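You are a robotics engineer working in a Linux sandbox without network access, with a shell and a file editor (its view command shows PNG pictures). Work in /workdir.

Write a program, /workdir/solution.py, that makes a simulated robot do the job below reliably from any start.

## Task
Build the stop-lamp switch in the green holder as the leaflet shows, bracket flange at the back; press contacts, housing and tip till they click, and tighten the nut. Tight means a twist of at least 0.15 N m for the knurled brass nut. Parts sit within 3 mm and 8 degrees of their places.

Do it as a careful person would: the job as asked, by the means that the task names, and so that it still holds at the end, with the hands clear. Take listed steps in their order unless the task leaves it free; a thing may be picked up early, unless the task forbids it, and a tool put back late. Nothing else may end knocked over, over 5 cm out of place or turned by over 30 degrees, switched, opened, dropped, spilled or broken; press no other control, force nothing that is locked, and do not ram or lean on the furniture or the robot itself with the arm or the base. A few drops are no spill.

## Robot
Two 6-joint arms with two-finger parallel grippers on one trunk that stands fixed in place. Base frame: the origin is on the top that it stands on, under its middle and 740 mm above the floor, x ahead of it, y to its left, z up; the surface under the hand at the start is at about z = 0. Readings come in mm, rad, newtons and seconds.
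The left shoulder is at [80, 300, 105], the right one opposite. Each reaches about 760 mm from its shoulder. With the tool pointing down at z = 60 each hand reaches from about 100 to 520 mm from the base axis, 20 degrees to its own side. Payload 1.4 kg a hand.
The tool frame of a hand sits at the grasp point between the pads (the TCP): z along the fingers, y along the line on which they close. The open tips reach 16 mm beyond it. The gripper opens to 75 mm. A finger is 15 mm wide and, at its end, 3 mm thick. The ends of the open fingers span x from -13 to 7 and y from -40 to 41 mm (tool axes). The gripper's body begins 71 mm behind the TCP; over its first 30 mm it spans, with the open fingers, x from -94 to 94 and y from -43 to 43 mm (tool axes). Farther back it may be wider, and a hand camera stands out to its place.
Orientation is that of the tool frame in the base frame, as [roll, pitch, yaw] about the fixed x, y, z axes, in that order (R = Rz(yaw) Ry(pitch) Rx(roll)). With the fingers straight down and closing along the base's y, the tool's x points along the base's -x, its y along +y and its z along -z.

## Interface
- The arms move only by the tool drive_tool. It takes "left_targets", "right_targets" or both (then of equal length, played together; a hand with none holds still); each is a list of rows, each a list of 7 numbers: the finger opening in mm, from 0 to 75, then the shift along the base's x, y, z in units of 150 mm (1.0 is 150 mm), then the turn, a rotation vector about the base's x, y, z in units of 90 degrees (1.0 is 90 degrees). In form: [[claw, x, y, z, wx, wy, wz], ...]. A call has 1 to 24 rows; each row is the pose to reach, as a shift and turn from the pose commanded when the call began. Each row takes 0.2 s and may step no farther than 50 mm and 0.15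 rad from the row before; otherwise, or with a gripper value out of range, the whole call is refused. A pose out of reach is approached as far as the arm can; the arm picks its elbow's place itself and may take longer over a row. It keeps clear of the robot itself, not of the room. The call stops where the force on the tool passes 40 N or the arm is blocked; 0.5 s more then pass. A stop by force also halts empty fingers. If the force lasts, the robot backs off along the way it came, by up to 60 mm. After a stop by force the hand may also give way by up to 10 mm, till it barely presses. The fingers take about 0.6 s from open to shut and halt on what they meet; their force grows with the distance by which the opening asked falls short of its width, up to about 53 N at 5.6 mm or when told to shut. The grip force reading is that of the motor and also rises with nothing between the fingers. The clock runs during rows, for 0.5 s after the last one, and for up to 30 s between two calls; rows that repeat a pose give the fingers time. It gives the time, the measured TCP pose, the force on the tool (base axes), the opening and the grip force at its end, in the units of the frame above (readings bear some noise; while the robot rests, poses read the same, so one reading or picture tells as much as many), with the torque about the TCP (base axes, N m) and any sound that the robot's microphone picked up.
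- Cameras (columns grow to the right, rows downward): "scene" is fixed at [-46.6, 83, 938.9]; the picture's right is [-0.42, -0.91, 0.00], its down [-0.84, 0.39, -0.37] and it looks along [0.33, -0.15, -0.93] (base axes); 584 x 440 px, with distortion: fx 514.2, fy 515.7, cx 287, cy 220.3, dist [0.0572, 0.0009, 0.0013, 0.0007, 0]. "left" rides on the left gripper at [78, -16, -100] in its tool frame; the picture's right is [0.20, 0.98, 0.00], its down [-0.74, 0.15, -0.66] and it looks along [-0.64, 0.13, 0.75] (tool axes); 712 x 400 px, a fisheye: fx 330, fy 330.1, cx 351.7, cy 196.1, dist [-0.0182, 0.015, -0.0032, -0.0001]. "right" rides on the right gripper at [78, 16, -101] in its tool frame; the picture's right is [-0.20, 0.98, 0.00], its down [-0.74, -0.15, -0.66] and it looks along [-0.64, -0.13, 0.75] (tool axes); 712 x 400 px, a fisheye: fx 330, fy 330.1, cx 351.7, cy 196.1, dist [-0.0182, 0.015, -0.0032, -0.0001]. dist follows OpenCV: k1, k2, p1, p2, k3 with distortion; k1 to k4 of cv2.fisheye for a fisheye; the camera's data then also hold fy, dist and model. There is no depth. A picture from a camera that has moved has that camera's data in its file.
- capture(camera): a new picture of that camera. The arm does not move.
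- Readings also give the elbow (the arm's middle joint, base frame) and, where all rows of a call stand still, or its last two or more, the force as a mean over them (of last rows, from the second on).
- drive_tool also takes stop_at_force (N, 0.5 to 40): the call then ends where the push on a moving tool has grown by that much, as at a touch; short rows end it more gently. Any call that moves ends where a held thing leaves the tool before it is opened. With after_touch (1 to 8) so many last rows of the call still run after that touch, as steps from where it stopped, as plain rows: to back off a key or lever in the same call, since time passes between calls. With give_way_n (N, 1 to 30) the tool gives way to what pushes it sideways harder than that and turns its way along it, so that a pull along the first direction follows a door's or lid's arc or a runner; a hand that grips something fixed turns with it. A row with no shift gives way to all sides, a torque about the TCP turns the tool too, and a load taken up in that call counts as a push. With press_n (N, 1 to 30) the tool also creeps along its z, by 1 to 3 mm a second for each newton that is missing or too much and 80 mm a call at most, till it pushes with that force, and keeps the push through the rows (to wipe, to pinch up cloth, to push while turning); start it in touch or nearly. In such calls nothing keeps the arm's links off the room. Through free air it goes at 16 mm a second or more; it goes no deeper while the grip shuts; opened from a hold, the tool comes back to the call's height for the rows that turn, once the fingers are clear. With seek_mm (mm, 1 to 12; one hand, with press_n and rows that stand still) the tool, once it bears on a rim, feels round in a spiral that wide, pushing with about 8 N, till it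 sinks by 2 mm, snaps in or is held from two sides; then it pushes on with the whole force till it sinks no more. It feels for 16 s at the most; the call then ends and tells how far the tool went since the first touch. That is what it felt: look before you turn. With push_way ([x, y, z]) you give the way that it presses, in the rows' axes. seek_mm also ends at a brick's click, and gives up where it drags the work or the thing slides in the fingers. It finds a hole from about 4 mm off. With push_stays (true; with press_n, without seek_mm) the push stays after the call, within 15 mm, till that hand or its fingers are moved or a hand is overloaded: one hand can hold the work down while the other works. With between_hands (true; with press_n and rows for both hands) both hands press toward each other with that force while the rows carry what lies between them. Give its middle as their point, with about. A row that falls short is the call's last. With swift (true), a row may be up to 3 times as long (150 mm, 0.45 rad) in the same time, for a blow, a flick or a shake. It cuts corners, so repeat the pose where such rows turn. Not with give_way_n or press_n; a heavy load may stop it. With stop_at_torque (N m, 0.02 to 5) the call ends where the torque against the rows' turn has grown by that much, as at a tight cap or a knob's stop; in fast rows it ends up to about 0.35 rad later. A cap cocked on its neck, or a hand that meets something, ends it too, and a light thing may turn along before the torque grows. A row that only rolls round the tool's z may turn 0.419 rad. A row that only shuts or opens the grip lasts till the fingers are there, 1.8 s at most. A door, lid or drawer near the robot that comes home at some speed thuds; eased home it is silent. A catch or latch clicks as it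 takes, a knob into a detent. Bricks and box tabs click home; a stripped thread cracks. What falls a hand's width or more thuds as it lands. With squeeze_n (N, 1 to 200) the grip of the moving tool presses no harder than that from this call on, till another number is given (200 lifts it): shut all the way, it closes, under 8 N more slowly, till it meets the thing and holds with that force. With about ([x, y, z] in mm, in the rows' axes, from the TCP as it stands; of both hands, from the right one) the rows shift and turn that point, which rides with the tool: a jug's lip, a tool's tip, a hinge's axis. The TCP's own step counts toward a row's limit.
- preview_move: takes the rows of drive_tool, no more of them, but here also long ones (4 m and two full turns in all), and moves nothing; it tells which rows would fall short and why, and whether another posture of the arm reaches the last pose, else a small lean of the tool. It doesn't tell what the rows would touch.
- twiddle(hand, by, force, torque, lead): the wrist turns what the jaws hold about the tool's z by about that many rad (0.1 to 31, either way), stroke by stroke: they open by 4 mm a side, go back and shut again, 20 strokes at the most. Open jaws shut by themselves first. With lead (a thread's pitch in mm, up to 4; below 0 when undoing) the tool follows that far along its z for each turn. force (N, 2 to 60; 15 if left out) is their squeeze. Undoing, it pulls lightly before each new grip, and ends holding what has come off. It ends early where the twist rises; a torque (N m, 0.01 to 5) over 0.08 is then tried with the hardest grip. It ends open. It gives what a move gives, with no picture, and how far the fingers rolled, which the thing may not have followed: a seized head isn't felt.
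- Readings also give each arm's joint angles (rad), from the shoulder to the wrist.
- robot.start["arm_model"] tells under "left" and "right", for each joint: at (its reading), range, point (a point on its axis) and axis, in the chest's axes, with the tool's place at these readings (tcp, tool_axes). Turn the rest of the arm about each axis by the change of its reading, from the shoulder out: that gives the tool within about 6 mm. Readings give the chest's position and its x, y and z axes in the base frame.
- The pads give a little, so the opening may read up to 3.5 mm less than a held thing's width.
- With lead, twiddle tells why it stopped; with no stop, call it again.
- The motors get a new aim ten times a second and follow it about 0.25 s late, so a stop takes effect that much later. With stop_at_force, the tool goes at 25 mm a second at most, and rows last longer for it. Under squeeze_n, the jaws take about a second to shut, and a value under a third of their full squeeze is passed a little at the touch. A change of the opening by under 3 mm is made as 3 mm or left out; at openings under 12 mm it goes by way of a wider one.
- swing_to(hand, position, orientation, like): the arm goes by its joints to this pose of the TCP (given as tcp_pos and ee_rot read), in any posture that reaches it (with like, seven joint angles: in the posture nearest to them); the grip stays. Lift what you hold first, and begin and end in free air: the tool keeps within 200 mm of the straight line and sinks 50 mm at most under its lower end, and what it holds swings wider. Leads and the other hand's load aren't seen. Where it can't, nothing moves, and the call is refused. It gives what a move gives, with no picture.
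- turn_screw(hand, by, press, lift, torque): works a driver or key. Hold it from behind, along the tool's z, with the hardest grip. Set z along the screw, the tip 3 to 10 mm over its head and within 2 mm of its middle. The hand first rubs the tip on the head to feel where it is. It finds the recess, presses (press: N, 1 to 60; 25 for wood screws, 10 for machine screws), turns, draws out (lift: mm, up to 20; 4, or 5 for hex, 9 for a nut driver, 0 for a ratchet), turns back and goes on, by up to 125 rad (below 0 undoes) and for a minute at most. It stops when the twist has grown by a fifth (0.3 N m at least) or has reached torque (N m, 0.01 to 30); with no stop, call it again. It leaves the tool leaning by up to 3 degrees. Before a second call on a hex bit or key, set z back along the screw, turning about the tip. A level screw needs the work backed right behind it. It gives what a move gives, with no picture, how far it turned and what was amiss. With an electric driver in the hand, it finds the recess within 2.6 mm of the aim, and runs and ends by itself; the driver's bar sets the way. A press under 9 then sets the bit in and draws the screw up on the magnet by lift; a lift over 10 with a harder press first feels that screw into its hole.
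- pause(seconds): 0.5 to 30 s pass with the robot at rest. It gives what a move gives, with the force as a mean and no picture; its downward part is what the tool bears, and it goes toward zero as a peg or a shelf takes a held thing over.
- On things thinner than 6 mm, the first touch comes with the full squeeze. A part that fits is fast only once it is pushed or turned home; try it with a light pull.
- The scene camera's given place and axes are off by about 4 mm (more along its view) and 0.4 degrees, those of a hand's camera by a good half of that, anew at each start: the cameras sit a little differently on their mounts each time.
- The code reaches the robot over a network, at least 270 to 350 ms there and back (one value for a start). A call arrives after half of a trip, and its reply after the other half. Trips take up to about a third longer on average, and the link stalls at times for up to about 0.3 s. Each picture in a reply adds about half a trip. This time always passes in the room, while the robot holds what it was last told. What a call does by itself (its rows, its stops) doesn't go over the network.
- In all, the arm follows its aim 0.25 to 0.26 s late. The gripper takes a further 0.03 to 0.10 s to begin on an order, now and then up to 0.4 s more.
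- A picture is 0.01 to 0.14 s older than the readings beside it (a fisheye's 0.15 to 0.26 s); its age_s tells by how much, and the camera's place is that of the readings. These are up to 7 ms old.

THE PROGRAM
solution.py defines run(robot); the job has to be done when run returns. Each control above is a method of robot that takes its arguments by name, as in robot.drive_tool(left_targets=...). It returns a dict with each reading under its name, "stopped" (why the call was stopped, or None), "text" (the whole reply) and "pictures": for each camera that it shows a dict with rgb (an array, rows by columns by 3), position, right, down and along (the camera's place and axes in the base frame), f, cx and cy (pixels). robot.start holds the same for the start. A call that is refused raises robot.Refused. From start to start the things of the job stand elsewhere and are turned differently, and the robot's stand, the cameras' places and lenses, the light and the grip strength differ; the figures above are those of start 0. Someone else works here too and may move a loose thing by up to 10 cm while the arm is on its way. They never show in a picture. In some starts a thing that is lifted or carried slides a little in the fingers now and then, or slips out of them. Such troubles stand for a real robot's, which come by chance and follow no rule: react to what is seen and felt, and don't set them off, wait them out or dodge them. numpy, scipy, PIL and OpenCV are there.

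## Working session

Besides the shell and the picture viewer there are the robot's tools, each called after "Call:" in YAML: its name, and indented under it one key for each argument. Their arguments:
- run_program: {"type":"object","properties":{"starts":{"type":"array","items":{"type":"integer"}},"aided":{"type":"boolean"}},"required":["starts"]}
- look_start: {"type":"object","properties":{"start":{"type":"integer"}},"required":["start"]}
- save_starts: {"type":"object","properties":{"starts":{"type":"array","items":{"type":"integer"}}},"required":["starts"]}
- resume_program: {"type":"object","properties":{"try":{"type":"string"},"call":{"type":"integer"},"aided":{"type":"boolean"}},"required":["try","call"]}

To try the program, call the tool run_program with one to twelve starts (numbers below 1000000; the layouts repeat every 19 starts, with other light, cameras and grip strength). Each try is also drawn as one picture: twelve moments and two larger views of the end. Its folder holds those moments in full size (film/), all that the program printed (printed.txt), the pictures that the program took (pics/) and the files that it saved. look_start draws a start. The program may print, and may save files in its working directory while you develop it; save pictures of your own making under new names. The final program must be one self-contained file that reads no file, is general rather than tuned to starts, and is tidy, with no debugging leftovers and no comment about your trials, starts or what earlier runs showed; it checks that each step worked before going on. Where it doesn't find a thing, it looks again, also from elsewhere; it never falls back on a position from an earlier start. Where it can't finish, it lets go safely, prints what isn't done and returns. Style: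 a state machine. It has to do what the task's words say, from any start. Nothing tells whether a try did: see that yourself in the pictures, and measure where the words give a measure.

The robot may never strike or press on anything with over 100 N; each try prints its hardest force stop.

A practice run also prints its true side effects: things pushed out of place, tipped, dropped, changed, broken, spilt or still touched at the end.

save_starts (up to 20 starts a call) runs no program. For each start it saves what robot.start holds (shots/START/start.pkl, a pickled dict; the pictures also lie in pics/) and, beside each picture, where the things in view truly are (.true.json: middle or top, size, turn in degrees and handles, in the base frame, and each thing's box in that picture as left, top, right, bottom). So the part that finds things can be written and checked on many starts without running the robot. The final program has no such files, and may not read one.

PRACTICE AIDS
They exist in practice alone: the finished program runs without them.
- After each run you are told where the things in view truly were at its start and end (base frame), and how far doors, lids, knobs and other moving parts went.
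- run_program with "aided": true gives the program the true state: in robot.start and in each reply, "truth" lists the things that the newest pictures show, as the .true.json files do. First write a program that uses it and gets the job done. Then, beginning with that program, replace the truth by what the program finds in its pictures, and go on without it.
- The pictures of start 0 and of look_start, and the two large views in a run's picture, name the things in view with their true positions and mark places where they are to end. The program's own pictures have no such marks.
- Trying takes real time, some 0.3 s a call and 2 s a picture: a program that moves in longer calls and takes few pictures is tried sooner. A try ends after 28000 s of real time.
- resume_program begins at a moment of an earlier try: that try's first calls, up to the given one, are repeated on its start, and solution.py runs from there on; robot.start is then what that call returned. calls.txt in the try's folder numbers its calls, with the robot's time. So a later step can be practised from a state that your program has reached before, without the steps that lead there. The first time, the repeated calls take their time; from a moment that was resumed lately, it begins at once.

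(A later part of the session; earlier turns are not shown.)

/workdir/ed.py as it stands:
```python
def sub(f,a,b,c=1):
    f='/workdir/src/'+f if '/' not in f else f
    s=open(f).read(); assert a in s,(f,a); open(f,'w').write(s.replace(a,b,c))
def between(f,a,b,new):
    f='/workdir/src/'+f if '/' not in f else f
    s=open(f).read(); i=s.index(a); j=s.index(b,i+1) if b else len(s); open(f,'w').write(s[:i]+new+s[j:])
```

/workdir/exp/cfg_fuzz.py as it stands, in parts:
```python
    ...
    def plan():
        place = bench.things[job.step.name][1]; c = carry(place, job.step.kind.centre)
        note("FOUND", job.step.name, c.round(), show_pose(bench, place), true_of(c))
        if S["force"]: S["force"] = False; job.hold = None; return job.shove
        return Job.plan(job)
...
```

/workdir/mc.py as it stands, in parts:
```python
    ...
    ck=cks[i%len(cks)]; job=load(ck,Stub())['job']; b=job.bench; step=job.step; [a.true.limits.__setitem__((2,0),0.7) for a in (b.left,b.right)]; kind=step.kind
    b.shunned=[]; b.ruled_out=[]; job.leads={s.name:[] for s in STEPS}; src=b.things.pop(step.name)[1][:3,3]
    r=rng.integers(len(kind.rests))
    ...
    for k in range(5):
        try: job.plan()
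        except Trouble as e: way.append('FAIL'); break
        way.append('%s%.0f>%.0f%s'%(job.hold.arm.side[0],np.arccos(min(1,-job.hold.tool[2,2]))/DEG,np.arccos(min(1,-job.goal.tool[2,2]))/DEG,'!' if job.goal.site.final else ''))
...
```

```bash
cd /workdir && cat src/c_models.py
```

```text
# ---------------------------------------------------------------------------- the hands

MIRROR = np.diag([1.0, -1, 1, 1])
TIP, TIP_BACK = 16.0, -4.4


def finger_shape():
    """The finger on the tool's +y side, shut."""
    def inner(x, z):
        return np.array([x, -0.3 + 0.047 * (TIP - z), z])

    front = [inner(6, z) for z in (TIP, -10.4, -46)]
    outer = [p + Y * thick for p, thick in zip(front, (3.25, 6.5, 19.4))]
    back = [inner(TIP_BACK, TIP), inner(-22.9, -2), inner(-55.6, -40)]
    waist, root = inner(-30.1, -10.4), [inner(6, -56), inner(-75, -56)]
    shape = Shape(1.5).path(outer).path(back).line(front[0], front[2])
    shape.line(outer[0], front[0]).line(front[0], back[0])
    shape.solid(front[:2] + outer[:2] + back[:2] + [waist, back[0] + 3 * Y, back[1] + 4 * Y, waist + 5 * Y])
    return shape.solid([front[1], outer[1], waist, waist + 5 * Y] + root + [p + 22 * Y for p in root])


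def palm_shape(side):
    """The gripper's body with the fingers' heels and the wrist, and the camera on its arm."""
    y = 16 * side
    shape = Shape(12).box(96, 108, -71, -56, at=(-32, 0)).box(110, 100, -101, -71, at=(-39, 0))
    shape.box(28, 90, -71, -47, at=(-81, 0))
    shape.cone(76, 76, -150, -101, at=(-44, 0)).box(34, 36, -122, -86, at=(80, y))
    return shape.solid([(x, y + dy, z + dz) for x, z in ((-10, -135), (70, -122))
                        for dy in (-12, 12) for dz in (-14, 6)])


FINGER = finger_shape()
FINGER_SKIN = np.vstack([FINGER.skin(2)[FINGER.skin(2)[:, 2] > -4], FINGER.skin(6)])
FINGER_OUTLINE = Shape(0.3).path([(6, 0, 0), (6, 0, TIP), (TIP_BACK, 0, TIP), (-22.9, 0, -2)]).points
CARRIAGE = Shape(20).box(100, 140, -101, -52, at=(-40, 0))
BALL_RADII = np.array([50, 42, 42, 42, 50, 78, 66, 50, 45, 45, 45, 48, 46, 48, 42])


def finger_places(opening):
    return [pose(Y * opening / 2), MIRROR @ pose(Y * opening / 2)]


FINGER_ENDS = np.vstack([carry(place, FINGER.corners[0]) for place in finger_places(0)])
HAND_ENDS = np.array([(97, 0, -86), (-95, 0, -71), (-95, 0, -47)])


# ---------------------------------------------------------------------------- fixtures

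def holder_shape():
    shape = Shape(1.6).box(63.4, 89.3, 0.5, 8, "grey").box(40, 47.9, 8, 23, "green")
    shape.rim(16.75, 28.7, 23).rim(8.25, 36.2, 8, (-25.8, 0))
    for x, y in itertools.product((-22, 22), (-36, 36)):
        shape.cone(7.5, 7.5, 8, 10.9, "grey", (x, y), rims=(1,))
    return shape


def rack_shape():
    return Shape(2).box(43.7, 118.4, 0.3, 5, "grey").box(28, 110.8, 5, 21.4, "grey")


def stand_shape():
    shape = Shape(1.8).box(43.9, 120, 0.3, 4.9, "grey").box(21.9, 18, 4.9, 28, "grey", (1.1, 31.6))
    shape.cone(10.6, 10.6, 28, 33.4, "grey", (0, 31.6)).cone(16.5, 16.5, 4.9, 17, "dark", (0, -32.3))
    return shape.cone(9.4, 9.4, 17, 21.8, "dark", (0, -32.3), rims=(1,))


HOLDER, RACK, STAND = holder_shape(), rack_shape(), stand_shape()
MAST = Shape(10).cone(106, 106, 0, 58).cone(96, 96, 58, 140).cone(56, 56, 140, 700)
FOOT = Shape(10).box(76, 204, 0, 12).cone(100, 100, 12, 110)


# ---------------------------------------------------------------------------- parts

def base_shape():
    shape = Shape(1.2).box(14, 25.9, 0, 12, "white", rims=(0,)).box(28.1, 34, 12, 14, "white")
    shape.box(24.2, 30.1, 14, 18.2, "white", rims=(1,)).cone(5.3, 5.3, 18.2, 26, "white", rims=(0,))
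    shape.cone(5.3, 3, 26, 28, "white", rims=())
    return shape.rim(9.4, 4.5, 18.2, (0, 9)).rim(9.4, 4.5, 18.2, (0, -9))


def contact_shape():
    side = [(4.9, 28), (4.9, 16.2), (3.05, 16.2), (3.05, 0)]
    shape = Shape(0.8).sheet(side + [(-x, z) for x, z in side[::-1]] + side[:1], 1)
    shape.sheet([(1.5 * np.cos(a), 23.7 + 1.5 * np.sin(a)) for a in np.linspace(0, 2 * np.pi, 11)], 1)
    for half, low, high in ((4.9, 16.2, 28), (3.05, 0, 16.2)):
        shape.solid(list(itertools.product((-half, half), (-0.5, 0.5), (low, high))), "yellow")
    return shape


def spring_shape():
    return Shape(0.8).cone(8.2, 8.2, 0.2, 13.7, "dark")


def slider_shape():
    shape = Shape(1).box(15, 15, 0, 15.9, "yellow")
    return shape.marks().ring(7.1, 15.9).ring(10.7, 0).rim(15, 15, 5.5).rim(15, 15, 8.9)


def plunger_shape():
    shape = Shape(1).cone(4.4, 4.4, 0, 6.5, "dark", rims=(0,)).cone(10.8, 10.8, 6.5, 8.2, "dark")
    return shape.cone(5.5, 5.5, 8.2, 39.5, "dark", rims=()).cone(5.5, 3.6, 39.5, 41, "dark", rims=(1,))


def housing_shape():
    shape = Shape(1.3).box(28.2, 34.1, 0, 34.9, "blue").cone(11.6, 11.6, 34.9, 49.5, "grey", rims=(0,))
    shape.cone(11.6, 9.75, 49.5, 51, "grey", rims=(1,)).ring(5.9, 51).rim(24.6, 30.5, 0)
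    for y in (-14.9, 14.9):
        shape.box(16.2, 2, 34.9, 36.6, "blue", (0, y), rims=(1,))
    return shape


def bracket_shape():
    """The origin lies under the hole; the flange hangs down on the +x side."""
    profile = [(-14, 0), (-14, 2), (18, 2), (18, -20.1), (16, -20.1), (16, 0), (-14, 0)]
    shape = Shape(1.2).ring(12, 2)
    for y in (-13, 13):
        shape.path([(x, y, z) for x, z in profile])
    for x, z in profile[:5]:
        shape.line((x, -13, z), (x, 13, z))
    shape.solid(list(itertools.product((-14, 18), (-13, 13), (0, 2))), "yellow")
    return shape.solid(list(itertools.product((16, 18), (-13, 13), (-20.1, 2))), "yellow")


def washer_shape():
    return Shape(1.2).cone(23.8, 23.8, 0, 2, "grey").ring(12.5, 2)


def nut_shape():
    return Shape(1.2).cone(23.9, 23.9, 0, 8.8, "yellow").ring(11.7, 8.8)


def tip_shape():
    shape = Shape(1).cone(13.2, 13.2, 0, 10.5, "red", rims=(0,))
    return shape.cone(13.2, 11.2, 10.5, 11.6, "red", rims=(1,)).marks().ring(6, 0)


class Grip:
    """A pose of the tool in a part's frame, and the part's width between the fingers."""

    def __init__(self, place, width, cost=0.0):
        self.pose, self.width, self.cost = place, width, cost

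    def near(self, other):
        return (norm(carry(self.pose, TIP * Z) - carry(other.pose, TIP * Z)) < 3
                and angle_between(self.pose[:3, 2], other.pose[:3, 2]) < 7 * DEG)


def pinch(axis, point, pitch, depth):
    """The pose of a tool that closes along an axis, with its tips some depth beyond a point."""
    along = turn(axis * pitch) @ (-Y if axis is Z else -Z)
    axes = np.c_[np.cross(axis, along), axis, along]
    return pose(point + (depth - TIP) * along - 0.8 * axes[:, 0], axes)


def skim(axis, point, pitch, up, thickness):
    """A pinch on a flat thing, with the fingers' lowest corner down on the surface that it lies on."""
    tool = pinch(axis, point, pitch, 0)
    outline = carry(tool, FINGER_OUTLINE)
    heights = outline @ up - (outline @ up).min()
    middle = outline[heights < thickness].mean(axis=0)
    return shifted(tool, point - middle + up * (heights[heights < thickness].mean() + 0.1 - thickness / 2))


class Kind:
    """A kind of thing: its shape, colour and symmetry, how it can lie and how it can be held.

    A pinch is a closing axis, the width along it and the points, best first, to close on.
    A thin thing has a direction and its thickness in that direction.
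    Doubles are the turns that only small marks on the thing give away.
    """

    def __init__(self, shape, tint, fold, centre, pinches=(), flips=False, thin=None, doubles=()):
        self.shape, self.tint, self.fold, self.flips = shape, tint, fold, flips
        self.centre = np.array(centre, float)
        self.corners = np.vstack(shape.corners)
        self.size = 2 * np.linalg.norm(self.corners - self.centre, axis=1).max()
        self.rests = sorted((rest for rest in self.find_rests() if self.steadiness(rest) > 0.09),
                            key=lambda rest: self.steadiness(rest) < 0.12)
        self.doubles = [pose(self.centre) @ spun(axis, angle * DEG) @ pose(-self.centre) for axis, angle in doubles]
        pitches = np.arange(-24, 24) * 7.5 * DEG
        self.grips = [Grip(pinch(axis, point, pitch, depth), width, 0.4 * rank + cost + 2 * (axis is Z))
                      for axis, width, points in pinches for rank, point in enumerate(points)
                      for depth, cost in ((4.5, 0), (2.5, 0.4), (0.9, 1.5)) for pitch in pitches]
        if thin is None:
            self.grips = [grip for grip in self.grips if self.between(grip.pose, shape.skin(1.5)).max(initial=0) > 3.3]
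            for grip in self.grips if fold == 0 else ():
                bite = 0.5 * len(self.between(grip.pose, np.arange(0.25, shape.high[2], 0.5)[:, None] * Z))
                grip.cost += 1.8 * max(0, abs(grip.pose[2, 0]) - 0.5) * max(0, 8 - bite)
        else:
            across, thickness = thin
            self.grips += [Grip(skim(axis, point, pitch, up, thickness), width, 1.4 + 0.4 * rank)
                           for axis, width, points in pinches for rank, point in enumerate(points)
                           for up in (across, -across) for pitch in pitches
                           if pinch(axis, point, pitch, 0)[:3, 2] @ up < (-0.85 if thickness < 3 else -0.6)]

    @staticmethod
    def between(tool, points):
        """For those of some points that lie between the fingers, how far they are from the tips."""
        x, _, z = carry(inverse(tool), points).T
        return TIP - z[(z < TIP) & (x < 6) & (x > TIP_BACK + z - TIP)]

    def variants(self, place):
        """The poses that are the same as this one to the eye."""
        if self.fold == 0 and abs(place[2, 2]) < 0.9:
            level = place[:3, :3].T @ np.cross(Z, place[:3, 2])
            return [place @ spun(Z, heading(level)) @ twin for twin in self.twins(2)]
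        return [place @ twin for twin in self.twins(24)]

    def twins(self, steps=1):
        """The turns that leave the thing looking the same; a round one has as many as asked."""
        count = self.fold or steps
        turns = [spun(Z, 2 * np.pi * index / count) for index in range(count)]
        over = pose(self.centre) @ spun(X, np.pi) @ pose(-self.centre)
        return turns + [over @ t for t in turns] * self.flips

    def find_rests(self):
        """Poses on the plane z = 0 that the thing keeps, the most upright first."""
        hull = ConvexHull(self.corners).equations
        depths = -(hull[:, :3] @ self.centre + hull[:, 3])
        downs = []
        for plane, depth in sorted(zip(hull, depths), key=lambda pair: pair[0][2]):
            foot = self.centre + depth * plane[:3]
            stable = (hull[:, :3] @ foot + hull[:, 3]).max() < 0.01
            alike = [twin[:3, :3] @ plane[:3] for twin in self.twins(64)]
            if stable and all(angle_between(a, b) > 9 * DEG for a in alike for b, _ in downs):
                downs.append((plane[:3], depth))
        rests = []
        for down, depth in downs:
            rotation = turn_onto(down, -Z) if down[2] < 0.999 else turn(X * np.pi)
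            rests.append(pose(depth * Z - rotation @ self.centre, rotation))
        return rests

    def steadiness(self, rest):
        """The tilt that a resting thing takes without falling over; a round one may roll."""
        corners = carry(rest, self.corners)
        feet = corners[corners[:, 2] < 0.25][:, :2]
        if self.fold == 0 and abs(rest[2, 2]) < 0.5:
            return np.ptp(feet, axis=0).max() / self.size
        margin = cv2.pointPolygonTest(cv2.convexHull(np.float32(feet)), (0.0, 0.0), True)
        return margin / carry(rest, self.centre)[2]

    def tilts(self, rest):
        """Poses, standing on an edge, from which the thing falls back into a rest."""
        corners, height = carry(rest, self.corners), carry(rest, self.centre)[2]
        feet, across = corners[corners[:, 2] < 0.25], heading(rest[:3, np.abs(rest[2, :3]).argmin()])
        poses = []
        for way in (turn(Z * (across + quarter * np.pi / 2)) @ X for quarter in range(4)):
            most = min(50 * DEG, np.arctan2((feet @ way).max(), height) - 13 * DEG)
            for angle in [16 * DEG] * int(most > 25 * DEG) + [most] * int(most > 8 * DEG):
                tilted = spun(np.cross(Z, way), angle) @ rest
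                poses.append(shifted(tilted, -carry(tilted, self.corners)[:, 2].min() * Z))
        return poses

    def play(self, place, tilt):
        """How far a resting thing may be tilted and turned from a pose; a sheet stands only in a slot."""
        if self.shape.sheets and place[2, 2] > 0.9:
            return [min(tilt, 0.01)] * 2 + [0.01]
        return [tilt, tilt, 0.15 if self.fold else 0.002 + 0.13 * norm(place[:2, 2])]

    def yaws(self, rest):
        """The turns about the vertical that make a rest look different."""
        period = 2 * np.pi
        if abs(rest[2, 2]) > 0.99:
            period = period / self.fold if self.fold else 0.1
        elif self.flips:
            period = np.pi
        return np.arange(0, period - 0.01, 10 * DEG)


def on_axis(*heights):
    return [height * Z for height in heights]


BRACKET_POINTS = [(20.3, 0, -2.5), (17, 0, -2), (19, 0, 1), (15, 0, 1), (9, 0, 1), (17, 0, -12)]
KINDS = {
    "base": Kind(base_shape(), "white", 2, (0, 0, 13), [(X, 28.1, on_axis(17.5, 13)), (Y, 34, on_axis(17.5, 13))]),
    "contact": Kind(contact_shape(), "yellow", 2, (0, 0, 16.2), [(X, 9.8, on_axis(24.5)), (Z, 28, on_axis(14))], thin=(Y, 1)),
    "spring": Kind(spring_shape(), "dark", 0, (0, 0, 6.95), [(X, 8.2, on_axis(13.7, 10, 7)), (Z, 13.5, on_axis(7))], flips=True),
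    "slider": Kind(slider_shape(), "yellow", 4, (0, 0, 8), [(X, 15, on_axis(11, 8)), (Z, 15.9, on_axis(8))],
                   doubles=[(X, 180), (X, 90), (X, -90), (Y, 90), (Y, -90)]),
    "plunger": Kind(plunger_shape(), "dark", 0, (0, 0, 20), [(X, 5.5, on_axis(31, 25))], thin=(Y, 5.5)),
    "housing": Kind(housing_shape(), "blue", 2, (0, 0, 22), [(X, 28.2, on_axis(25)), (Y, 34.1, on_axis(25))]),
    "bracket": Kind(bracket_shape(), "yellow", 1, (8.3, 0, -3.4),
                    [(Y, 26, BRACKET_POINTS), (-Y, 26, BRACKET_POINTS), (X, 32, [(2, 8, 1), (2, -8, 1)])]),
    "washer": Kind(washer_shape(), "grey", 0, (0, 0, 1), [(X, 23.8, on_axis(1))], flips=True, thin=(Z, 2)),
    "nut": Kind(nut_shape(), "yellow", 0, (0, 0, 4.4), [(X, 23.9, on_axis(6, 4.4)), (Z, 8.8, on_axis(4.4))], flips=True),
    "tip": Kind(tip_shape(), "red", 0, (0, 0, 6), [(X, 13.2, on_axis(7.5, 6)), (Z, 11.6, on_axis(5.8))],
                doubles=[(X, 180)]),
    "rack": Kind(RACK, "grey", 2, (0, 0, 10)),
    "stand": Kind(STAND, "grey", 1, (0, 0, 5))}

# Grips that cost this much serve only to fetch a part from a tight place, as the housing by its neck.
FERRY_COST = 6.0
KINDS["housing"].grips += [Grip(pinch(turn(Z * yaw) @ X, 45 * Z, pitch, 4.5), 11.6, FERRY_COST)
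                           for yaw in np.arange(0, 180, 15) * DEG for pitch in np.arange(-6, 7) * 7.5 * DEG]
```

```bash
cd /workdir && cat src/d_arm.py
```

```text
# ---------------------------------------------------------------------------- arms

JOINTS = [0, 1, 3, 4, 5, 6]
FINGERS_DOWN = np.diag([-1.0, 1, -1])
POSE_WEIGHT = np.array([1, 1, 1, 150, 150, 150])


class Stopped(Exception):
    """The robot ended a move early."""


class Chain:
    """An arm's kinematics, as the robot reads them or with their errors.

    The errors are the joints' zeros, the sag of three joints, the tool's seat and the base's place.
    """

    SPREAD = np.array([0.03] + [0.035] * 5 + [0.008] * 3 + [1.0, 1.0, 2.0] + [0.005] * 3 + [8.0] * 2)

    def __init__(self, start, side):
        model = start["arm_model"][side]
        chest = np.array(start["chest position"], float).round()
        self.home = np.array(model["at"])[JOINTS]
        self.limits = np.array(model["range"])[JOINTS]
        self.points = np.array(model["point"])[JOINTS] + chest
        self.axes = unit(np.array(model["axis"])[JOINTS])
        self.tool = pose(model["tcp"] + chest,
                         Rotation.from_matrix(np.array(model["tool_axes"]).T).as_matrix())
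        self.errors = None

    def links(self, joints):
        """The tool's pose, and each joint's axis and a point on it."""
        rotation, shift, axes, points = np.eye(3), np.zeros(3), [], []
        for axis, point, angle in zip(self.axes, self.points, joints - self.home):
            axes.append(rotation @ axis)
            points.append(rotation @ point + shift)
            rotation = rotation @ turn(axis * angle)
            shift = points[-1] - rotation @ point
        return pose(shift, rotation) @ self.tool, np.array(axes), np.array(points)

    def plain(self, joints):
        tool, axes, points = self.links(joints)
        return tool, np.vstack([np.cross(axes, tool[:3, 3] - points).T, axes.T])

    def actual(self, joints):
        """The angles at which the joints truly stand."""
        sag = self.errors[6:9] * self.plain(joints)[1][2, 1:4] / 300
        return joints + self.errors[:6] + np.r_[0, sag, 0, 0]

    def forward(self, joints):
        """The tool's pose and its Jacobian."""
        if self.errors is None:
            return self.plain(joints)
        tool, jacobian = self.plain(self.actual(joints))
        tool = tool @ pose(self.errors[9:12], turn(self.errors[12:15]))
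        return shifted(tool, np.r_[self.errors[15:], 0]), jacobian

    def guess(self, tool):
        """Joint angles from the arm's build, good enough to start from."""
        base, shoulder, elbow, wrist, cross, flange = self.points
        centre = np.r_[flange[:2], cross[2]]
        aim = carry(tool @ inverse(self.tool), centre) - base
        swing = heading(aim)
        local = turn(-Z * swing) @ tool[:3, :3] @ self.tool[:3, :3].T
        pitch = np.arctan2(local[0, 2], local[2, 2])
        roll, spin = -np.arcsin(np.clip(local[1, 2], -1, 1)), np.arctan2(local[1, 0], local[1, 1])
        aim = np.array([norm(aim[:2]), 0, aim[2]]) + base - shoulder - turn(Y * pitch) @ (centre - wrist)
        aim, upper, fore = aim[::2], (elbow - shoulder)[::2], (wrist - elbow)[::2]
        a, b = norm(upper), norm(fore)
        bend = np.arccos(np.clip((aim @ aim - a * a - b * b) / (2 * a * b), -1, 1))
        first = heading(upper) - heading(aim) - np.arctan2(b * np.sin(bend), a + b * np.cos(bend))
        second = bend - heading(upper) + heading(fore)
        signs = np.sign((self.axes * [Z, Y, Y, Y, X, Z]).sum(axis=1))
        return self.home + signs * [swing, first, second, wrap(pitch - first - second), roll, spin]

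    def solve(self, tool, joints=None):
        """The joint angles for a tool pose, limits aside; None where there are none."""
        joints = self.guess(tool) if joints is None else joints
        for _ in range(10):
            reached, jacobian = self.forward(joints)
            miss = gap(tool, reached) * POSE_WEIGHT
            if np.abs(miss).max() < 0.02:
                return joints
            weighted = jacobian * POSE_WEIGHT[:, None]
            step = np.linalg.solve(weighted.T @ weighted + 4 * np.eye(6), weighted.T @ miss)
            joints = joints + step * min(1, 0.4 / np.abs(step).max())
        return None

    def room(self, joints):
        """How far the joints are from their nearest limit."""
        if joints is None:
            return -1.0
        return float(min((joints - self.limits[:, 0]).min(), (self.limits[:, 1] - joints).min()))


class Arm:
    """One arm: where its hand truly is, what it was last told, and its moves."""

    FRICTION = np.array([1, 4, 2.5, 6.5, 7.5, 8]) * 1e-3
    MOST_LAG = np.array([25, 35, 40, 45, 40, 45]) * 1e-3
    JOINT_STIFFNESS = np.array([300, 420, 280, 15, 15, 15]) * 1e3
    READ_NOISE = 1.5e-3
    MARGIN = 0.04
    LEAST_BEND = 0.7

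    def __init__(self, robot, side):
        self.robot, self.side, self.reply = robot, side, robot.start
        self.sign = 1 if side == "right" else -1
        self.told, self.true = Chain(robot.start, side), Chain(robot.start, side)
        self.true.errors = np.zeros(len(Chain.SPREAD))
        self.true.limits[2, 0] = self.LEAST_BEND
        self.base = self.told.points[0]
        self.palm = palm_shape(self.sign)
        lens = np.array([[-0.2031, -0.7385, -0.643], [0.9792, -0.1533, -0.1332], [0, -0.6565, 0.7543]])
        if side == "left":
            lens = np.diag([1, -1, 1]) @ lens @ np.diag([-1, 1, 1])
        self.mount = pose([78.2, 16.2 * self.sign, -98.5], Rotation.from_matrix(lens).as_matrix())
        self.read = self.told.home.copy()
        self.command = self.read.copy()
        self.bias, self.way, self.jitter = np.zeros((3, 6))
        self.grip, self.opening = 75.0, 75.0
        self.sightings, self.sounds = [], ""

    @property
    def joints(self):
        return self.read + self.bias

    @property
    def tool(self):
        return self.true.forward(self.joints)[0]

    @property
    def force(self):
        return np.array(self.reply[self.side + "_contact_force"], float)

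    @property
    def twist(self):
        """The torque about the vertical that the tool meets."""
        return float(self.reply[self.side + "_wrist_torque"][2])

    def solids(self, tool=None, opening=None):
        tool = self.tool if tool is None else tool
        places = finger_places(self.opening if opening is None else opening)
        return [(FINGER, tool @ place) for place in places] + [(self.palm, tool)]

    def balls(self, joints):
        """Centres of the balls, with BALL_RADII, that cover the links from the shoulder to the wrist."""
        _, axes, points = self.true.links(self.true.actual(joints))
        shoulder, elbow, wrist, cross, flange = points[1:] + np.r_[self.true.errors[15:], 0]
        ahead = unit(wrist - elbow)
        crest = elbow + 30 * ahead + 55 * np.cross(ahead, axes[2])
        shares = np.linspace(0, 1, 6)[:, None]
        return np.vstack([shoulder + shares * (elbow - shoulder), crest + shares * (wrist - crest),
                          cross, cross - 36 * self.sign * axes[4], flange])

    def reach(self, tool, joints=None):
        """The joint angles that truly bring the tool to a pose, or None."""
        if joints is None and self.true.room(self.true.guess(tool)) < -0.2:
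            return None
        joints = self.true.solve(tool, joints)
        return joints if self.true.room(joints) > self.MARGIN else None

    def attitude(self, point, spin, lean=0.0, tilt=0.0):
        """A tool orientation, told against the line from the arm's base to a point."""
        return (turn(Z * heading(point - self.base)) @ turn(-Y * lean) @ turn(X * tilt)
                @ turn(Z * spin) @ FINGERS_DOWN)

    # ------------------------------------------------------------------------ seeing

    def take(self, reply):
        self.reply = reply
        self.sounds += str(reply.get("heard") or "")
        self.opening = float(reply[self.side + "_opening"])
        angles = np.array(reply[self.side + "_joint angles"], float)[JOINTS]
        tool = pose(reply[self.side + "_tcp_pos"],
                    Rotation.from_euler("xyz", reply[self.side + "_ee_rot"]).as_matrix())
        solved = self.told.solve(tool, angles)
        self.read = angles if solved is None else (angles + solved) / 2
        return reply

    def look(self):
        """A picture from the hand's camera, placed by the calibrated readings."""
        view = View(self.robot.capture(camera=self.side)["pictures"][self.side])
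        view.arm, view.joints = self, self.read.copy()
        view.pose = self.tool @ self.mount
        view.hand = self.solids(inverse(self.mount))[:2] + [(CARRIAGE, inverse(self.mount))]
        return view

    def fit_mount(self, views):
        """Finds the camera's seat on the hand from the fingers in (view, opening) pairs."""
        def gather(place, reach, afresh):
            terms = []
            for view, opening in views:
                view.pose, view.hand = place, []
                fingers = [(FINGER, at) for at in finger_places(opening)]
                for (_, at), other in zip(fingers, fingers[::-1]):
                    world, offsets, weights, slopes, clear = edge_terms(view, at, *view.seen_edges(FINGER, at, [other]), reach)
                    terms.append((world, offsets, weights, -slopes, clear))
            return terms

        ray = unit(TIP * Z - self.mount[:3, 3])
        starts = [shifted(self.mount, depth * ray + [0, y, z])
                  for depth in (-7, 0, 7) for y in (-3, 0, 3) for z in (-4, 0, 4)]
        fit = max((solve_pose(start, self.mount, stiffness(5, 0.003), gather, WIDE) for start in starts),
                  key=lambda fit: fit.agreement)
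        self.mount = fit.pose
        return fit.agreement

    def calibrate(self):
        """Fits the chain's errors to all sightings of the fixtures."""
        for robust in (np.inf, 60, 25, 25):
            normal = np.diag(1 / Chain.SPREAD ** 2)
            pull = -normal @ self.true.errors
            for joints, camera, information in self.sightings:
                tool, jacobian = self.true.forward(joints)
                lever = np.eye(6)
                lever[:3, 3:] = np.cross(np.eye(3), camera[:3, 3] - tool[:3, 3]).T
                slopes = lever @ np.c_[jacobian, jacobian[:, 1:4] * jacobian[2, 1:4] / 300,
                                       np.kron(np.eye(2), tool[:3, :3]), np.eye(6)[:, :2]]
                play = slopes[:, :6] * self.READ_NOISE
                weight = np.linalg.inv(np.linalg.inv(information + stiffness(50, 1)) + play @ play.T
                                       + np.linalg.inv(stiffness(0.15, 0.0005)))
                miss = gap(camera, tool @ self.mount)
                weight = weight / (1 + miss @ weight @ miss / robust)
                normal, pull = normal + slopes.T @ weight @ slopes, pull + slopes.T @ weight @ miss
            self.true.errors = self.true.errors + np.linalg.solve(normal, pull)
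        self.bias = np.zeros(6)

    def learn(self, view, information):
        """Takes the hand's pose from a view whose camera was fitted to the fixtures."""
        if all(np.abs(view.joints - sighting[0]).max() > 0.1 for sighting in self.sightings):
            self.sightings.append((view.joints, view.pose, information))
            self.calibrate()
        joints = self.true.solve(view.pose @ inverse(self.mount), self.joints)
        if joints is not None and np.array_equal(view.joints, self.read):
            self.bias = joints - self.read

    def correct(self, shift):
        """Takes note that the hand is somewhat off the place where it was thought to be."""
        self.bias = self.bias + np.linalg.lstsq(self.true.forward(self.joints)[1], np.r_[shift, 0, 0, 0], rcond=1e-5)[0]

    # ------------------------------------------------------------------------ moving

    def rows(self, commands):
        origin = self.told.plain(self.command)[0]
        steps = [gap(self.told.plain(command)[0], origin) for command in commands]
        return [[float(v) for v in (self.grip, *step[:3] / 150, *step[3:] / (np.pi / 2))] for step in steps]

    def send(self, commands, **options):
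        """Plays joint commands as rows; raises Stopped if the robot ends the move early."""
        low, high = self.told.limits[:, 0] + 0.004, self.told.limits[:, 1] - 0.004
        commands = [np.clip(command, low, high) for command in commands]
        for first in range(0, len(commands), 22):
            batch = commands[first:first + 22]
            reply = self.take(self.robot.drive_tool(**{self.side + "_targets": self.rows(batch)}, **options))
            trace(self, batch)  # dev
            moves, self.command = np.abs(batch[-1] - self.command).max() > 0.01, batch[-1]
            amiss = reply["stopped"] or next((key for key in reply if "out of reach" in key or ("leant" in key and moves)), None)
            if amiss:
                self.forget_command()
                raise Stopped(amiss)

    def forget_command(self):
        self.command, self.way, self.jitter = self.read.copy(), np.zeros(6), np.zeros(6)

    def spread(self, commands, pace):
        """Fills in rows between the commands, so that no row is longer than pace."""
        rows, last = [], self.command
        for command in commands:
            moves = np.array([self.told.plain(last + share * (command - last))[1] @ (command - last)
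                              for share in (0, 0.5, 1)])
            count = int(np.ceil(max(np.linalg.norm(moves[:, :3], axis=1).max() / pace,
                                    np.linalg.norm(moves[:, 3:], axis=1).max() / 0.13,
                                    np.abs(command - last)[:3].max() / 0.1, 1e-3)))
            rows += [last + (command - last) * (i + 1) / count for i in range(count)]
            last = command
        return rows

    def travel(self, waypoints, pace=36):
        """Goes through joint waypoints in free air."""
        self.bias, self.jitter = np.zeros((2, 6))
        for a, b in zip([self.command] + waypoints, waypoints):
            self.way = np.where(np.abs(b - a) > 2 * self.FRICTION, np.sign(b - a), self.way)
        rows = self.spread(waypoints, pace)
        self.send(rows + [rows[-1]])
        if (np.abs(self.command - self.read) > self.MOST_LAG).any():
            note("anchor", self.side, ((self.command - self.read) * 1e3).round(1), self.reply["text"][-300:])  # dev
            self.forget_command()

    def line(self, tool, stride):
        """Joint waypoints along the straight line to a pose, as far as it is within reach."""
        waypoints = [self.joints - self.jitter]
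        origin = self.true.forward(waypoints[0])[0]
        step = gap(tool, origin)
        count = int(np.ceil(max(norm(step[:3]) / stride, norm(step[3:]) / 0.1, 1e-3)))
        for index in range(count):
            joints = self.true.solve(nudged(origin, step * (index + 1) / count), waypoints[-1])
            if self.true.room(joints) < 0:
                break
            waypoints.append(joints)
        return waypoints

    def glide(self, tool, trust=0.6, stride=4):
        """Goes straight to a pose near by, leading each joint across its friction where it turns.

        The arm jitters round its aim, so the next move makes up for only a share of the miss.
        """
        waypoints = self.line(tool, stride)
        rows, lead, mark = [], self.command - waypoints[0], waypoints[0]
        for joints in waypoints[1:]:
            moved = ((joints - mark) * self.way > 0) | (np.abs(joints - mark) > 0.2 * self.FRICTION)
            way = np.where(moved, np.sign(joints - mark), self.way)
            lead = lead + (way - self.way) * self.FRICTION
            self.way, mark = way, np.where(moved, joints, mark)
            rows.append(mark + lead)
        if rows:
            rows = self.spread(rows, 45)
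            self.send(rows + [rows[-1]])
            self.jitter = (1 - trust) * (self.joints - mark)

    def miss(self, tool, point):
        """How far a point that rides with the tool is from where a tool pose would put it."""
        return carry(tool, point) - carry(self.tool, point)

    def settle(self, tool, tolerance=0.7):
        """Goes to a pose again and again till the fingertips rest close to it; gives their miss."""
        held_up = 0
        for trust in (0.7, 0.5, 0.5, 0.4, 0.4, 0.4):
            miss = self.miss(tool, TIP * Z)
            held_up = held_up + 1 if miss[2] < -1.6 else 0
            if held_up > 2 or (norm(miss) < tolerance and norm(gap(tool, self.tool)[3:]) < 0.025):
                break
            self.glide(tool, trust)
            tolerance += 0.04
        return self.miss(tool, TIP * Z)

    def lower(self, tool, point, first, last, stride, trust=0.0, slack=2.15):
        """Sinks from one height above a pose to another; False where a point of the tool is held up.

        Misses are made up for only while the tool is still above the pose.
        """
        count, lag = int(np.ceil(max(0, first - last) / stride)), 0.0
        for height in np.linspace(last, first, count + 1)[::-1]:
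            aim = shifted(tool, height * Z)
            self.glide(nudged(aim, self.yielding(min(0, 0.8 - lag))), trust * (height > 0.5))
            moved(pose(carry(aim, point)), pose(carry(self.tool, point)), self.force)  # dev
            lag = -self.miss(aim, point)[2]
            if lag + 0.25 * np.clip(self.force[2], 0, 6) > slack:
                return False
        return True

    def draw(self, rise):
        """Pulls the tool straight up in short steps, for a thing in a slot; False if that holds it back.

        A thing that sticks is eased and pulled again for as long as it comes.
        """
        start, height, eased = self.tool, 0.0, -9.0
        while height > eased + 0.7:
            eased, lag = height, 0.0
            for _ in range(5):
                aim = shifted(start, (height + min(13, 6 + 0.7 * lag)) * Z)
                self.glide(nudged(aim, self.yielding(lag + 1.5)), 0.0)
                moved(aim, self.tool, self.force)  # dev
                height, lag = self.tool[2, 3] - start[2, 3], max(0, aim[2, 3] - self.tool[2, 3])
                if height > rise and lag < 7:
                    return True
            self.glide(shifted(start, (height - 2) * Z), 0.0)
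            height = self.tool[2, 3] - start[2, 3]
        return False

    def load(self, force):
        """How far the command must lead the joints for the tool to push with a force."""
        return self.true.forward(self.joints)[1][:3].T @ force / self.JOINT_STIFFNESS

    def yielding(self, lag):
        """How far aside the aim has to lie for a tool that lags below it to pull straight up."""
        give = self.true.forward(self.joints)[1] @ self.load(Z)
        return give * [1, 1, 0, 1, 1, 1] * lag / give[2]

    def set_grip(self, opening, **options):
        self.grip = float(np.clip(opening, 0, 75))
        self.send([self.command] * 3, **options)
```

```bash
cd /workdir && cat src/e_bench.py
```

```text
# ---------------------------------------------------------------------------- the bench

class Floor:
    """Where the cameras have seen bare table, and how high whatever covers the rest may be."""

    CELL = 4
    CORNER = np.array([-120, -640])

    def __init__(self):
        self.free = np.zeros((210, 320), bool)
        self.cells = np.dstack([*np.indices(self.free.shape)]) * self.CELL + self.CORNER
        self.heights = np.zeros(self.free.shape, np.float32)

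    def carve(self, view):
        points = np.dstack([self.cells, np.zeros(self.free.shape)])
        pixels = view.project(points)
        rays = unit(points - view.eye)
        bare = sample(cv2.erode(view.tint("table"), np.ones((3, 3))), pixels) > 0.6
        self.free |= bare & view.shows(pixels) & (rays[..., 2] < -0.45) & (rays @ view.pose[:3, 2] > 0.3)

    def outline(self, shape, place, grow):
        """The cells under a shape."""
        mask = np.zeros(self.free.shape, np.uint8)
        for corners in shape.corners:
            hull = cv2.convexHull(np.float32(carry(place, corners)[:, :2] - self.CORNER)[:, ::-1] / self.CELL)
            cv2.fillConvexPoly(mask, hull.round().astype(np.int32), 1)
        return cv2.distanceTransform(1 - mask, cv2.DIST_L2, 3) <= grow / self.CELL

    def explain(self, shape, place):
        top = min(60, carry(place, np.vstack(shape.corners))[:, 2].max())
        self.free |= self.outline(shape, place, 7 + 0.25 * top)

    def update(self, behind):
        """Large covered patches are the leaflets, leaning back from x = behind on, or the wall.

        Thin patches are things whose rims the views have worn away.
        """
        covered = cv2.morphologyEx(np.uint8(~self.free), cv2.MORPH_OPEN, np.ones((3, 3), np.uint8))
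        large = cv2.morphologyEx(covered, cv2.MORPH_OPEN, np.ones((15, 15), np.uint8)) > 0
        large = (cv2.dilate(np.uint8(large), np.ones((7, 7), np.uint8)) & covered) > 0
        leaning = large & (self.cells[..., 0] > behind)
        run = np.zeros(self.free.shape)
        for row in range(1, len(run)):
            run[row] = (run[row - 1] + self.CELL) * leaning[row]
        beside = cv2.dilate(np.uint8(self.free & (self.cells[..., 0] > 170)), np.ones((131, 1), np.uint8))
        wall = np.roll(np.cumsum(beside, axis=1) == 0, 5, axis=1) & (self.cells[..., 1] < -440)
        wall[:, :5] = True
        thin = np.uint8(~self.free) > cv2.dilate(covered, np.ones((5, 5), np.uint8))
        thin = thin & (cv2.blur(np.float32(thin), (5, 5)) > 0.1)
        small = ((covered > 0) & ~large) | (cv2.dilate(np.uint8(thin), np.ones((5, 5), np.uint8)) > 0)
        self.heights = np.where(wall, 600, np.maximum(run * 1.45, 36 * small).clip(0, 270))
        self.beyond = cv2.erode(np.uint8(large), np.ones((7, 7), np.uint8)) > 0
        self.levels = np.r_[5:45:10, 50:300:15]
        self.gaps = np.array([cv2.distanceTransform(np.uint8(self.heights < level), cv2.DIST_L2, 5)
                              for level in self.levels]) * self.CELL - self.CELL / 2

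    def cell(self, points):
        row, column = ((np.asarray(points)[..., :2] - self.CORNER) / self.CELL).round().astype(int).T
        return row.clip(0, self.free.shape[0] - 1), column.clip(0, self.free.shape[1] - 1)

    def distance(self, points):
        """About how far the points are from the things that no model explains."""
        aside = self.gaps[(slice(None), *self.cell(points))]
        above = points[:, 2] - self.levels[:, None] - 5
        return np.where(aside > 0, np.hypot(aside, above.clip(0)), above).min(axis=0)


class Bench:
    """The two arms, all that is known to stand on the table, and safe ways between it."""

    def __init__(self, robot):
        self.robot = robot
        self.right, self.left = Arm(robot, "right"), Arm(robot, "left")
        self.floor = Floor()
        self.things = {"mast": (MAST, pose())}
        for arm in (self.right, self.left):
            self.things[arm.side + " foot"] = (FOOT, pose([*arm.base[:2], 0]))
        self.held, self.shunned, self.ruled_out = {}, [], []
        self.ceiling = 55

    @property
    def holder(self):
        return self.things["holder"][1]

    def other(self, arm):
        return self.left if arm is self.right else self.right

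    def put(self, name, shape, place):
        self.things[name] = (shape, place)

    def loads(self):
        return [(self.held[arm.side][0], arm.tool @ self.held[arm.side][1])
                for arm in (self.right, self.left) if arm.side in self.held]

    def look(self, arm):
        view = arm.look()
        view.other_hands = self.other(arm).solids()
        return view

    def look_from_above(self):
        view = View(self.robot.capture(camera="scene")["pictures"]["scene"])
        view.other_hands = self.right.solids() + self.left.solids()
        return view

    def support(self, point):
        """The height of the fixtures' top, or of the table, under a point."""
        top, foot = np.array([[point[0], point[1], 40.0]]), np.array([point[0], point[1], 0.0])
        shares = [shape.first_hits(carry(inverse(place), top), carry(inverse(place), foot), 0)[0]
                  for shape, place in self.fixtures()]
        return 40 * (1 - min([1] + shares))

    def fixtures(self):
        return [self.things[name] for name in ("holder", "rack", "stand") if name in self.things]

    def near(self, point, radius, skip=()):
        """The things that come within about a radius of a point."""
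        found = []
        for name, (shape, place) in self.things.items():
            local = (point - place[:3, 3]) @ place[:3, :3]
            if name not in skip and norm(local - local.clip(shape.low, shape.high)) < radius:
                found.append((shape, place))
        return found

    def distance(self, points, skip=(), limit=60):
        """The least distance of some points from the known things."""
        middle = points.mean(axis=0)
        radius = np.linalg.norm(points - middle, axis=1).max()
        return min([limit] + [shape.distance(carry(inverse(place), points)).min()
                              for shape, place in self.near(middle, radius + limit, skip)])

    def room(self, points, skip=(), limit=60):
        """The least distance of some points from all that stands on the table."""
        return min(self.distance(points, skip, limit), self.floor.distance(points).min())

    def finger_gap(self, tool, opening, skip=(), things=None):
        """How far the fingers keep from the table and the known things, finely measured."""
        fingers = [tool @ place for place in finger_places(opening)]
        points = np.vstack([carry(place, FINGER_SKIN) for place in fingers])
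        least = min(8, points[:, 2].min()) if things is None else 8
        for shape, place in self.near(tool[:3, 3], 75 + opening / 2, skip) if things is None else things:
            local = carry(inverse(place), points)
            local = local[((local > shape.low - 8) & (local < shape.high + 8)).all(axis=1)]
            apart = shape.distance(local).min() if len(local) else 8
            if apart < least + 3 and shape not in (MAST, FOOT):
                skin = shape.skin(2)
                skin = skin[((skin > local.min(axis=0) - 8) & (skin < local.max(axis=0) + 8)).all(axis=1)] if len(local) else skin
                apart = min([apart] + [FINGER.distance(carry(inverse(finger) @ place, skin)).min(initial=8) for finger in fingers])
            least = min(least, apart)
        return float(least)

    def body_gap(self, arm, joints, skip=()):
        """How far the palm, the camera and the links keep from the table, the things and the upper arm."""
        palm, balls = carry(arm.true.forward(joints)[0], arm.palm.skin(18)), arm.balls(joints)
        links = np.array([self.floor.distance(balls[3:]), MAST.distance(balls[3:])]) - BALL_RADII[3:]
        own = cdist(palm, balls[:5]) - BALL_RADII[:5] - np.where(arm.palm.skin(18)[:, :1] > 30, -3, 10)
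        return float(min(palm[:, 2].min(), self.room(palm, skip), links.min(), own.min()))

    def arm_gap(self, arm, joints, other_joints=None):
        """How far one arm keeps from the other, less the distance that the robot itself wants."""
        other = self.other(arm)
        postures = [(arm, joints), (other, other.joints if other_joints is None else other_joints)]
        balls = [a.balls(q) for a, q in postures]
        solids = [a.solids(a.true.forward(q)[0]) for a, q in postures]
        hands = [np.vstack([carry(place, shape.skin(18)) for shape, place in hand]) for hand in solids]
        gaps = [(cdist(*balls) - BALL_RADII - BALL_RADII[:, None]).min()]
        gaps += [(cdist(hand, centres) - BALL_RADII).min() for hand, centres in zip(hands, balls[::-1])]
        if np.linalg.norm(hands[0] - solids[1][-1][1][:3, 3], axis=1).min() < 220:
            gaps += [shape.distance(carry(inverse(place), hands[0])).min() for shape, place in solids[1]]
        return float(min(gaps)) - 12

    def clearance(self, arm, joints, other_joints=None):
        """How far an arm in a posture, with its load, keeps from everything."""
        tool = arm.true.forward(joints)[0]
        solids = arm.solids(tool, max(arm.opening, arm.grip))[:2]
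        if arm.side in self.held:
            shape, seat = self.held[arm.side]
            solids.append((shape, tool @ seat))
        points = np.vstack([carry(place, shape.skin(7)) for shape, place in solids])
        return min(points[:, 2].min() - self.ceiling, self.room(points), self.body_gap(arm, joints),
                   self.arm_gap(arm, joints, other_joints))

    def raised(self, arm, joints, rise, inward=0):
        """A posture with the hand higher and nearer the arm's base, leaning if it has to."""
        tool = arm.true.forward(joints)[0]
        radial = unit((tool[:3, 3] - arm.base) * [1, 1, 0])
        for lean in np.arange(0, 60, 4) * DEG:
            aim = nudged(tool, np.r_[rise * Z - inward * radial, np.cross(radial, Z) * lean])
            result = arm.true.solve(aim, joints)
            if arm.true.room(result) > 0.02:
                return result
        return None

    def over(self, arm, tool):
        """The posture well above a pose of the tool from which the hand comes down to it, or None."""
        joints = arm.reach(tool)
        rise = max(14, self.ceiling + 16 - carry(tool, FINGER_ENDS)[:, 2].min())
        return None if joints is None else self.raised(arm, joints, rise)

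    def hand_room(self, arm, tool, lift, name, margin):
        """The body's least gap on the way down to a pose at a part; it ends at the first gap under the margin."""
        least = np.inf
        for share in (0, 1, 0.5, None):
            joints = self.over(arm, shifted(tool, lift * Z)) if share is None else arm.reach(shifted(tool, share * lift * Z))
            least = -1 if joints is None else min(least, self.body_gap(arm, joints, (name,)))
            if least < margin:
                return least
        other = self.other(arm)
        crowded = norm(tool[:3, 3] - other.base) < 380 and self.arm_gap(arm, joints, self.parking(other)) < 6
        return -1 if crowded else least

    def path_clear(self, arm, waypoints, margin):
        """Whether the way keeps the margin; near its ends, as much of it as they have."""
        postures = [waypoints[0]]
        for a, b in zip(waypoints, waypoints[1:]):
            count = int(np.abs((b - a) * [450, 400, 350, 250, 200, 130]).max() / 14) + 1
            postures += [a + (b - a) * (i + 1) / count for i in range(count)]
        ends = [self.clearance(arm, joints) for joints in (postures[0], postures[-1])]
        count = len(postures) - 1
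        for index in sorted(range(1, count), key=lambda i: -(i & -i)):
            needed = min(margin, ends[0] + 2 * index - 3, ends[1] + 2 * (count - index) - 3)
            if self.clearance(arm, postures[index]) < needed:
                return False
        return True

    def route(self, arm, goal, margin=14, start=None):
        """Joint waypoints from where the arm is to a posture, over and round the things."""
        start = arm.joints if start is None else start
        if self.path_clear(arm, [start, goal], margin):
            return [goal]
        heights = [arm.true.forward(joints)[0][2, 3] for joints in (start, goal)]
        for ends, inward, level in itertools.product(((1, 1), (1, 0), (0, 1)), (0, 60, 130), (70, 85, 100, 130, 165, 210)):
            vias = []
            for joints, height in zip((start, goal), heights):
                top = self.raised(arm, joints, max(level - height, 0))
                radius = norm((arm.true.forward(joints)[0][:3, 3] - arm.base)[:2])
                pull = min(inward, radius - 200)
                vias.append([top, self.raised(arm, top, 0, pull)] if pull > 0 and top is not None else [top])
            path = ends[0] * vias[0] + ends[1] * vias[1][::-1] + [goal]
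            if all(joints is not None for joints in path) and self.path_clear(arm, [start] + path, margin):
                return path
        return None

    def go(self, arm, goal, margin=14):
        """Takes an arm to a posture, after the other arm has made room if it must."""
        path = None if self.arm_gap(arm, goal) < 5 else self.route(arm, goal, margin)
        other = self.other(arm)
        if path is None and np.abs(other.joints - self.parking(other)).max() > 0.15:
            aside = self.route(other, self.parking(other), 8) or self.route(other, self.parking(other), 2)
            if aside is not None:
                other.travel(aside)
                path = self.route(arm, goal, margin)
        if path is None and self.arm_gap(arm, goal) >= 0:
            path = self.route(arm, goal, 4)
        if path is not None:
            arm.travel(path)
        return path is not None

    def parking(self, arm):
        point = arm.base * [1, 1, 0] + [190, 70 * (arm is self.left), 125]
        return arm.reach(pose(point, arm.attitude(point, 0)))

    def outlook(self, arm, target, distance, spin=0.0, tilt=0.0, lean=0.0, sight=(0, -0.25, 1)):
        """A posture, free once the other arm is parked, in which the camera sees a point in a given direction."""
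        for farther in (0, 20, 45, 80):
            for extra in np.arange(0, 50, 4) * DEG:
                rotation = arm.attitude(target, spin, lean + extra, tilt)
                eye = target - (distance + farther) * rotation @ arm.mount[:3, :3] @ unit(sight)
                joints = arm.reach(pose(eye - rotation @ arm.mount[:3, 3], rotation))
                if joints is not None:
                    if self.clearance(arm, joints, self.parking(self.other(arm))) > 16:
                        return joints
                    break
        return None
```

```bash
cd /workdir && cp -r src bak/src_10 && cat > p.py <<'EOF'
from ed import *
sub('mc.py', "try: job.plan()\n        except Trouble as e: way.append('FAIL'); break", "if job.plan()==job.shove: way.append('FAIL'); break")
sub('mc.py', "b.shunned=[];", "b.shunned=[]; job.misses=0;")
EOF
python3 p.py; (timeout 500 python3 -u mc.py bracket 12 1 -v > m1.log 2>&1 &) ; timeout 500 python3 -u mc.py bracket 12 2 -v > m2.log 2>&1; cut -c1-200 m1.log m2.log
```

```text
Traceback (most recent call last):
  File "/workdir/mc.py", line 21, in <module>
    way.append('%s%.0f>%.0f%s'%(job.hold.arm.side[0],np.arccos(min(1,-job.hold.tool[2,2]))/DEG,np.arccos(min(1,-job.goal.tool[2,2]))/DEG,'!' if job.goal.site.final else ''))
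                                ^^^^^^^^^^^^
AttributeError: 'NoneType' object has no attribute 'arm'Traceback (most recent call last):
  File "/workdir/p.py", line 2, in <module>
    sub('mc.py', "try: job.plan()\n        except Trouble as e: way.append('FAIL'); break", "if job.plan()==job.shove: way.append('FAIL'); break")
    ~~~^^^^^^^^^^^^^^^^^^^^^^^^^^^^^^^^^^^^^^^^^^^^^^^^^^^^^^^^^^^^^^^^^^^^^^^^^^^^^^^^^^^^^^^^^^^^^^^^^^^^^^^^^^^^^^^^^^^^^^^^^^^^^^^^^^^^^^^^^^^
  File "/workdir/ed.py", line 3, in sub
    s=open(f).read(); assert a in s,(f,a); open(f,'w').write(s.replace(a,b,c))
      ~~~~^^^
FileNotFoundError: [Errno 2] No such file or directory: '/workdir/src/mc.py'
```

```bash
cd /workdir && pkill -f mc.py; cat ed.py; cat > p.py <<'EOF'
from ed import *
sub('../mc.py', "try: job.plan()\n        except Trouble as e: way.append('FAIL'); break", "if job.plan()==job.shove: way.append('FAIL'); break")
sub('../mc.py', "b.shunned=[];", "b.shunned=[]; job.misses=0;")
EOF
python3 p.py; (timeout 400 python3 -u mc.py bracket 12 1 -v > m1.log 2>&1 &) ; timeout 400 python3 -u mc.py bracket 12 2 -v > m2.log 2>&1; cut -c1-200 m1.log m2.log
```

```text
def sub(f,a,b,c=1):
    f='/workdir/src/'+f if '/' not in f else f
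    s=open(f).read(); assert a in s,(f,a); open(f,'w').write(s.replace(a,b,c))
def between(f,a,b,new):
    f='/workdir/src/'+f if '/' not in f else f
    s=open(f).read(); i=s.index(a); j=s.index(b,i+1) if b else len(s); open(f,'w').write(s[:i]+new+s[j:])
Traceback (most recent call last):
  File "/workdir/mc.py", line 21, in <module>
    way.append('%s%.0f>%.0f%s'%(job.hold.arm.side[0],np.arccos(min(1,-job.hold.tool[2,2]))/DEG,np.arccos(min(1,-job.goal.tool[2,2]))/DEG,'!' if job.goal.site.final else ''))
                                ^^^^^^^^^^^^
AttributeError: 'NoneType' object has no attribute 'arm'Traceback (most recent call last):
  File "/workdir/p.py", line 2, in <module>
    sub('../mc.py', "try: job.plan()\n        except Trouble as e: way.append('FAIL'); break", "if job.plan()==job.shove: way.append('FAIL'); break")
    ~~~^^^^^^^^^^^^^^^^^^^^^^^^^^^^^^^^^^^^^^^^^^^^^^^^^^^^^^^^^^^^^^^^^^^^^^^^^^^^^^^^^^^^^^^^^^^^^^^^^^^^^^^^^^^^^^^^^^^^^^^^^^^^^^^^^^^^^^^^^^^^^^
  File "/workdir/ed.py", line 3, in sub
    s=open(f).read(); assert a in s,(f,a); open(f,'w').write(s.replace(a,b,c))
      ~~~~^^^
FileNotFoundError: [Errno 2] No such file or directory: '../mc.py'
```

```bash
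cd /workdir && pkill -f mc.py; sed -i "s#'../mc.py'#'/workdir/mc.py'#" p.py; python3 p.py && { (timeout 400 python3 -u mc.py bracket 12 1 -v > m1.log 2>&1 &) ; timeout 400 python3 -u mc.py bracket 12 2 -v > m2.log 2>&1; cut -c1-200 m1.log m2.log; }
```

```text
021_start20 rest 2 <-185.5 -89.3 18.0 t90 y6> gap34 ['FAIL'] 20s
021_start24 rest 2 <-76.0 -30.7 18.0 t90 y-32> gap24 ['FAIL'] 16s
021_start25 rest 4 <-96.2 -36.9 2.0 t180 y112> gap22 ['r30>44t', 'r30>48t', 'r26>8!'] 31s
024_start27 rest 0 <-63.1 -38.8 7.8 t34 y-148> gap11 ['FAIL'] 14s
024_start28 rest 4 <12.8 -65.2 2.0 t180 y-38> gap2 ['FAIL'] 16s
024_start29 rest 2 <10.0 -94.5 18.0 t90 y-127> gap19 ['FAIL'] 15s
024_start30 rest 4 <-112.4 -26.3 2.0 t180 y-27> gap29 ['FAIL'] 16s
024_start31 rest 4 <-147.1 -68.7 2.0 t180 y-69> gap52 ['FAIL'] 10s
025_start32 rest 2 <11.5 -104.5 18.0 t90 y-22> gap34 ['FAIL'] 21s
025_start34 rest 3 <-118.2 -333.4 13.0 t90 y147> gap60 ['FAIL'] 17s
025_start35 rest 0 <-166.6 -29.3 7.8 t34 y-121> gap60 ['FAIL'] 15s
021_start20 rest 4 <-216.8 -38.8 2.0 t180 y139> gap60 ['FAIL'] 20s
021_start24 rest 1 <-101.6 -98.8 13.0 t90 y81> gap20 ['FAIL'] 16s
021_start25 rest 2 <-88.5 -25.8 18.0 t90 y-116> gap33 ['r7>7', 'r45>33t', 'r26>8!'] 20s
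024_start27 rest 4 <-158.0 -62.7 2.0 t180 y-114> gap41 ['FAIL'] 14s
024_start28 rest 0 <-7.5 -149.7 7.8 t34 y21> gap9 ['FAIL'] 16s
024_start29 rest 4 <69.5 -48.1 2.0 t180 y-111> gap19 ['FAIL'] 15s
024_start30 rest 0 <-69.6 12.3 7.8 t34 y-42> gap10 ['FAIL'] 15s
024_start31 rest 1 <-102.6 -83.9 13.0 t90 y-136> gap16 ['FAIL'] 8s
025_start32 rest 0 <4.1 -63.4 7.8 t34 y1> gap5 ['FAIL'] 19s
025_start34 rest 3 <-96.2 -280.5 13.0 t90 y-173> gap60 ['FAIL'] 17s
025_start35 rest 2 <-115.1 -3.3 18.0 t90 y-132> gap54 ['FAIL'] 16s
025_start36 rest 4 <-123.1 -16.9 2.0 t180 y62> gap41 ['FAIL'] 17s
bracket [1.36, 0.42, 0.56, 0.42, 1.8] [((0, 'F'), 3), ((1, 'F'), 2), ((2, 'F'), 1), ((2, 3), 1), ((3, 'F'), 1), ((4, 'F'), 4)]
```

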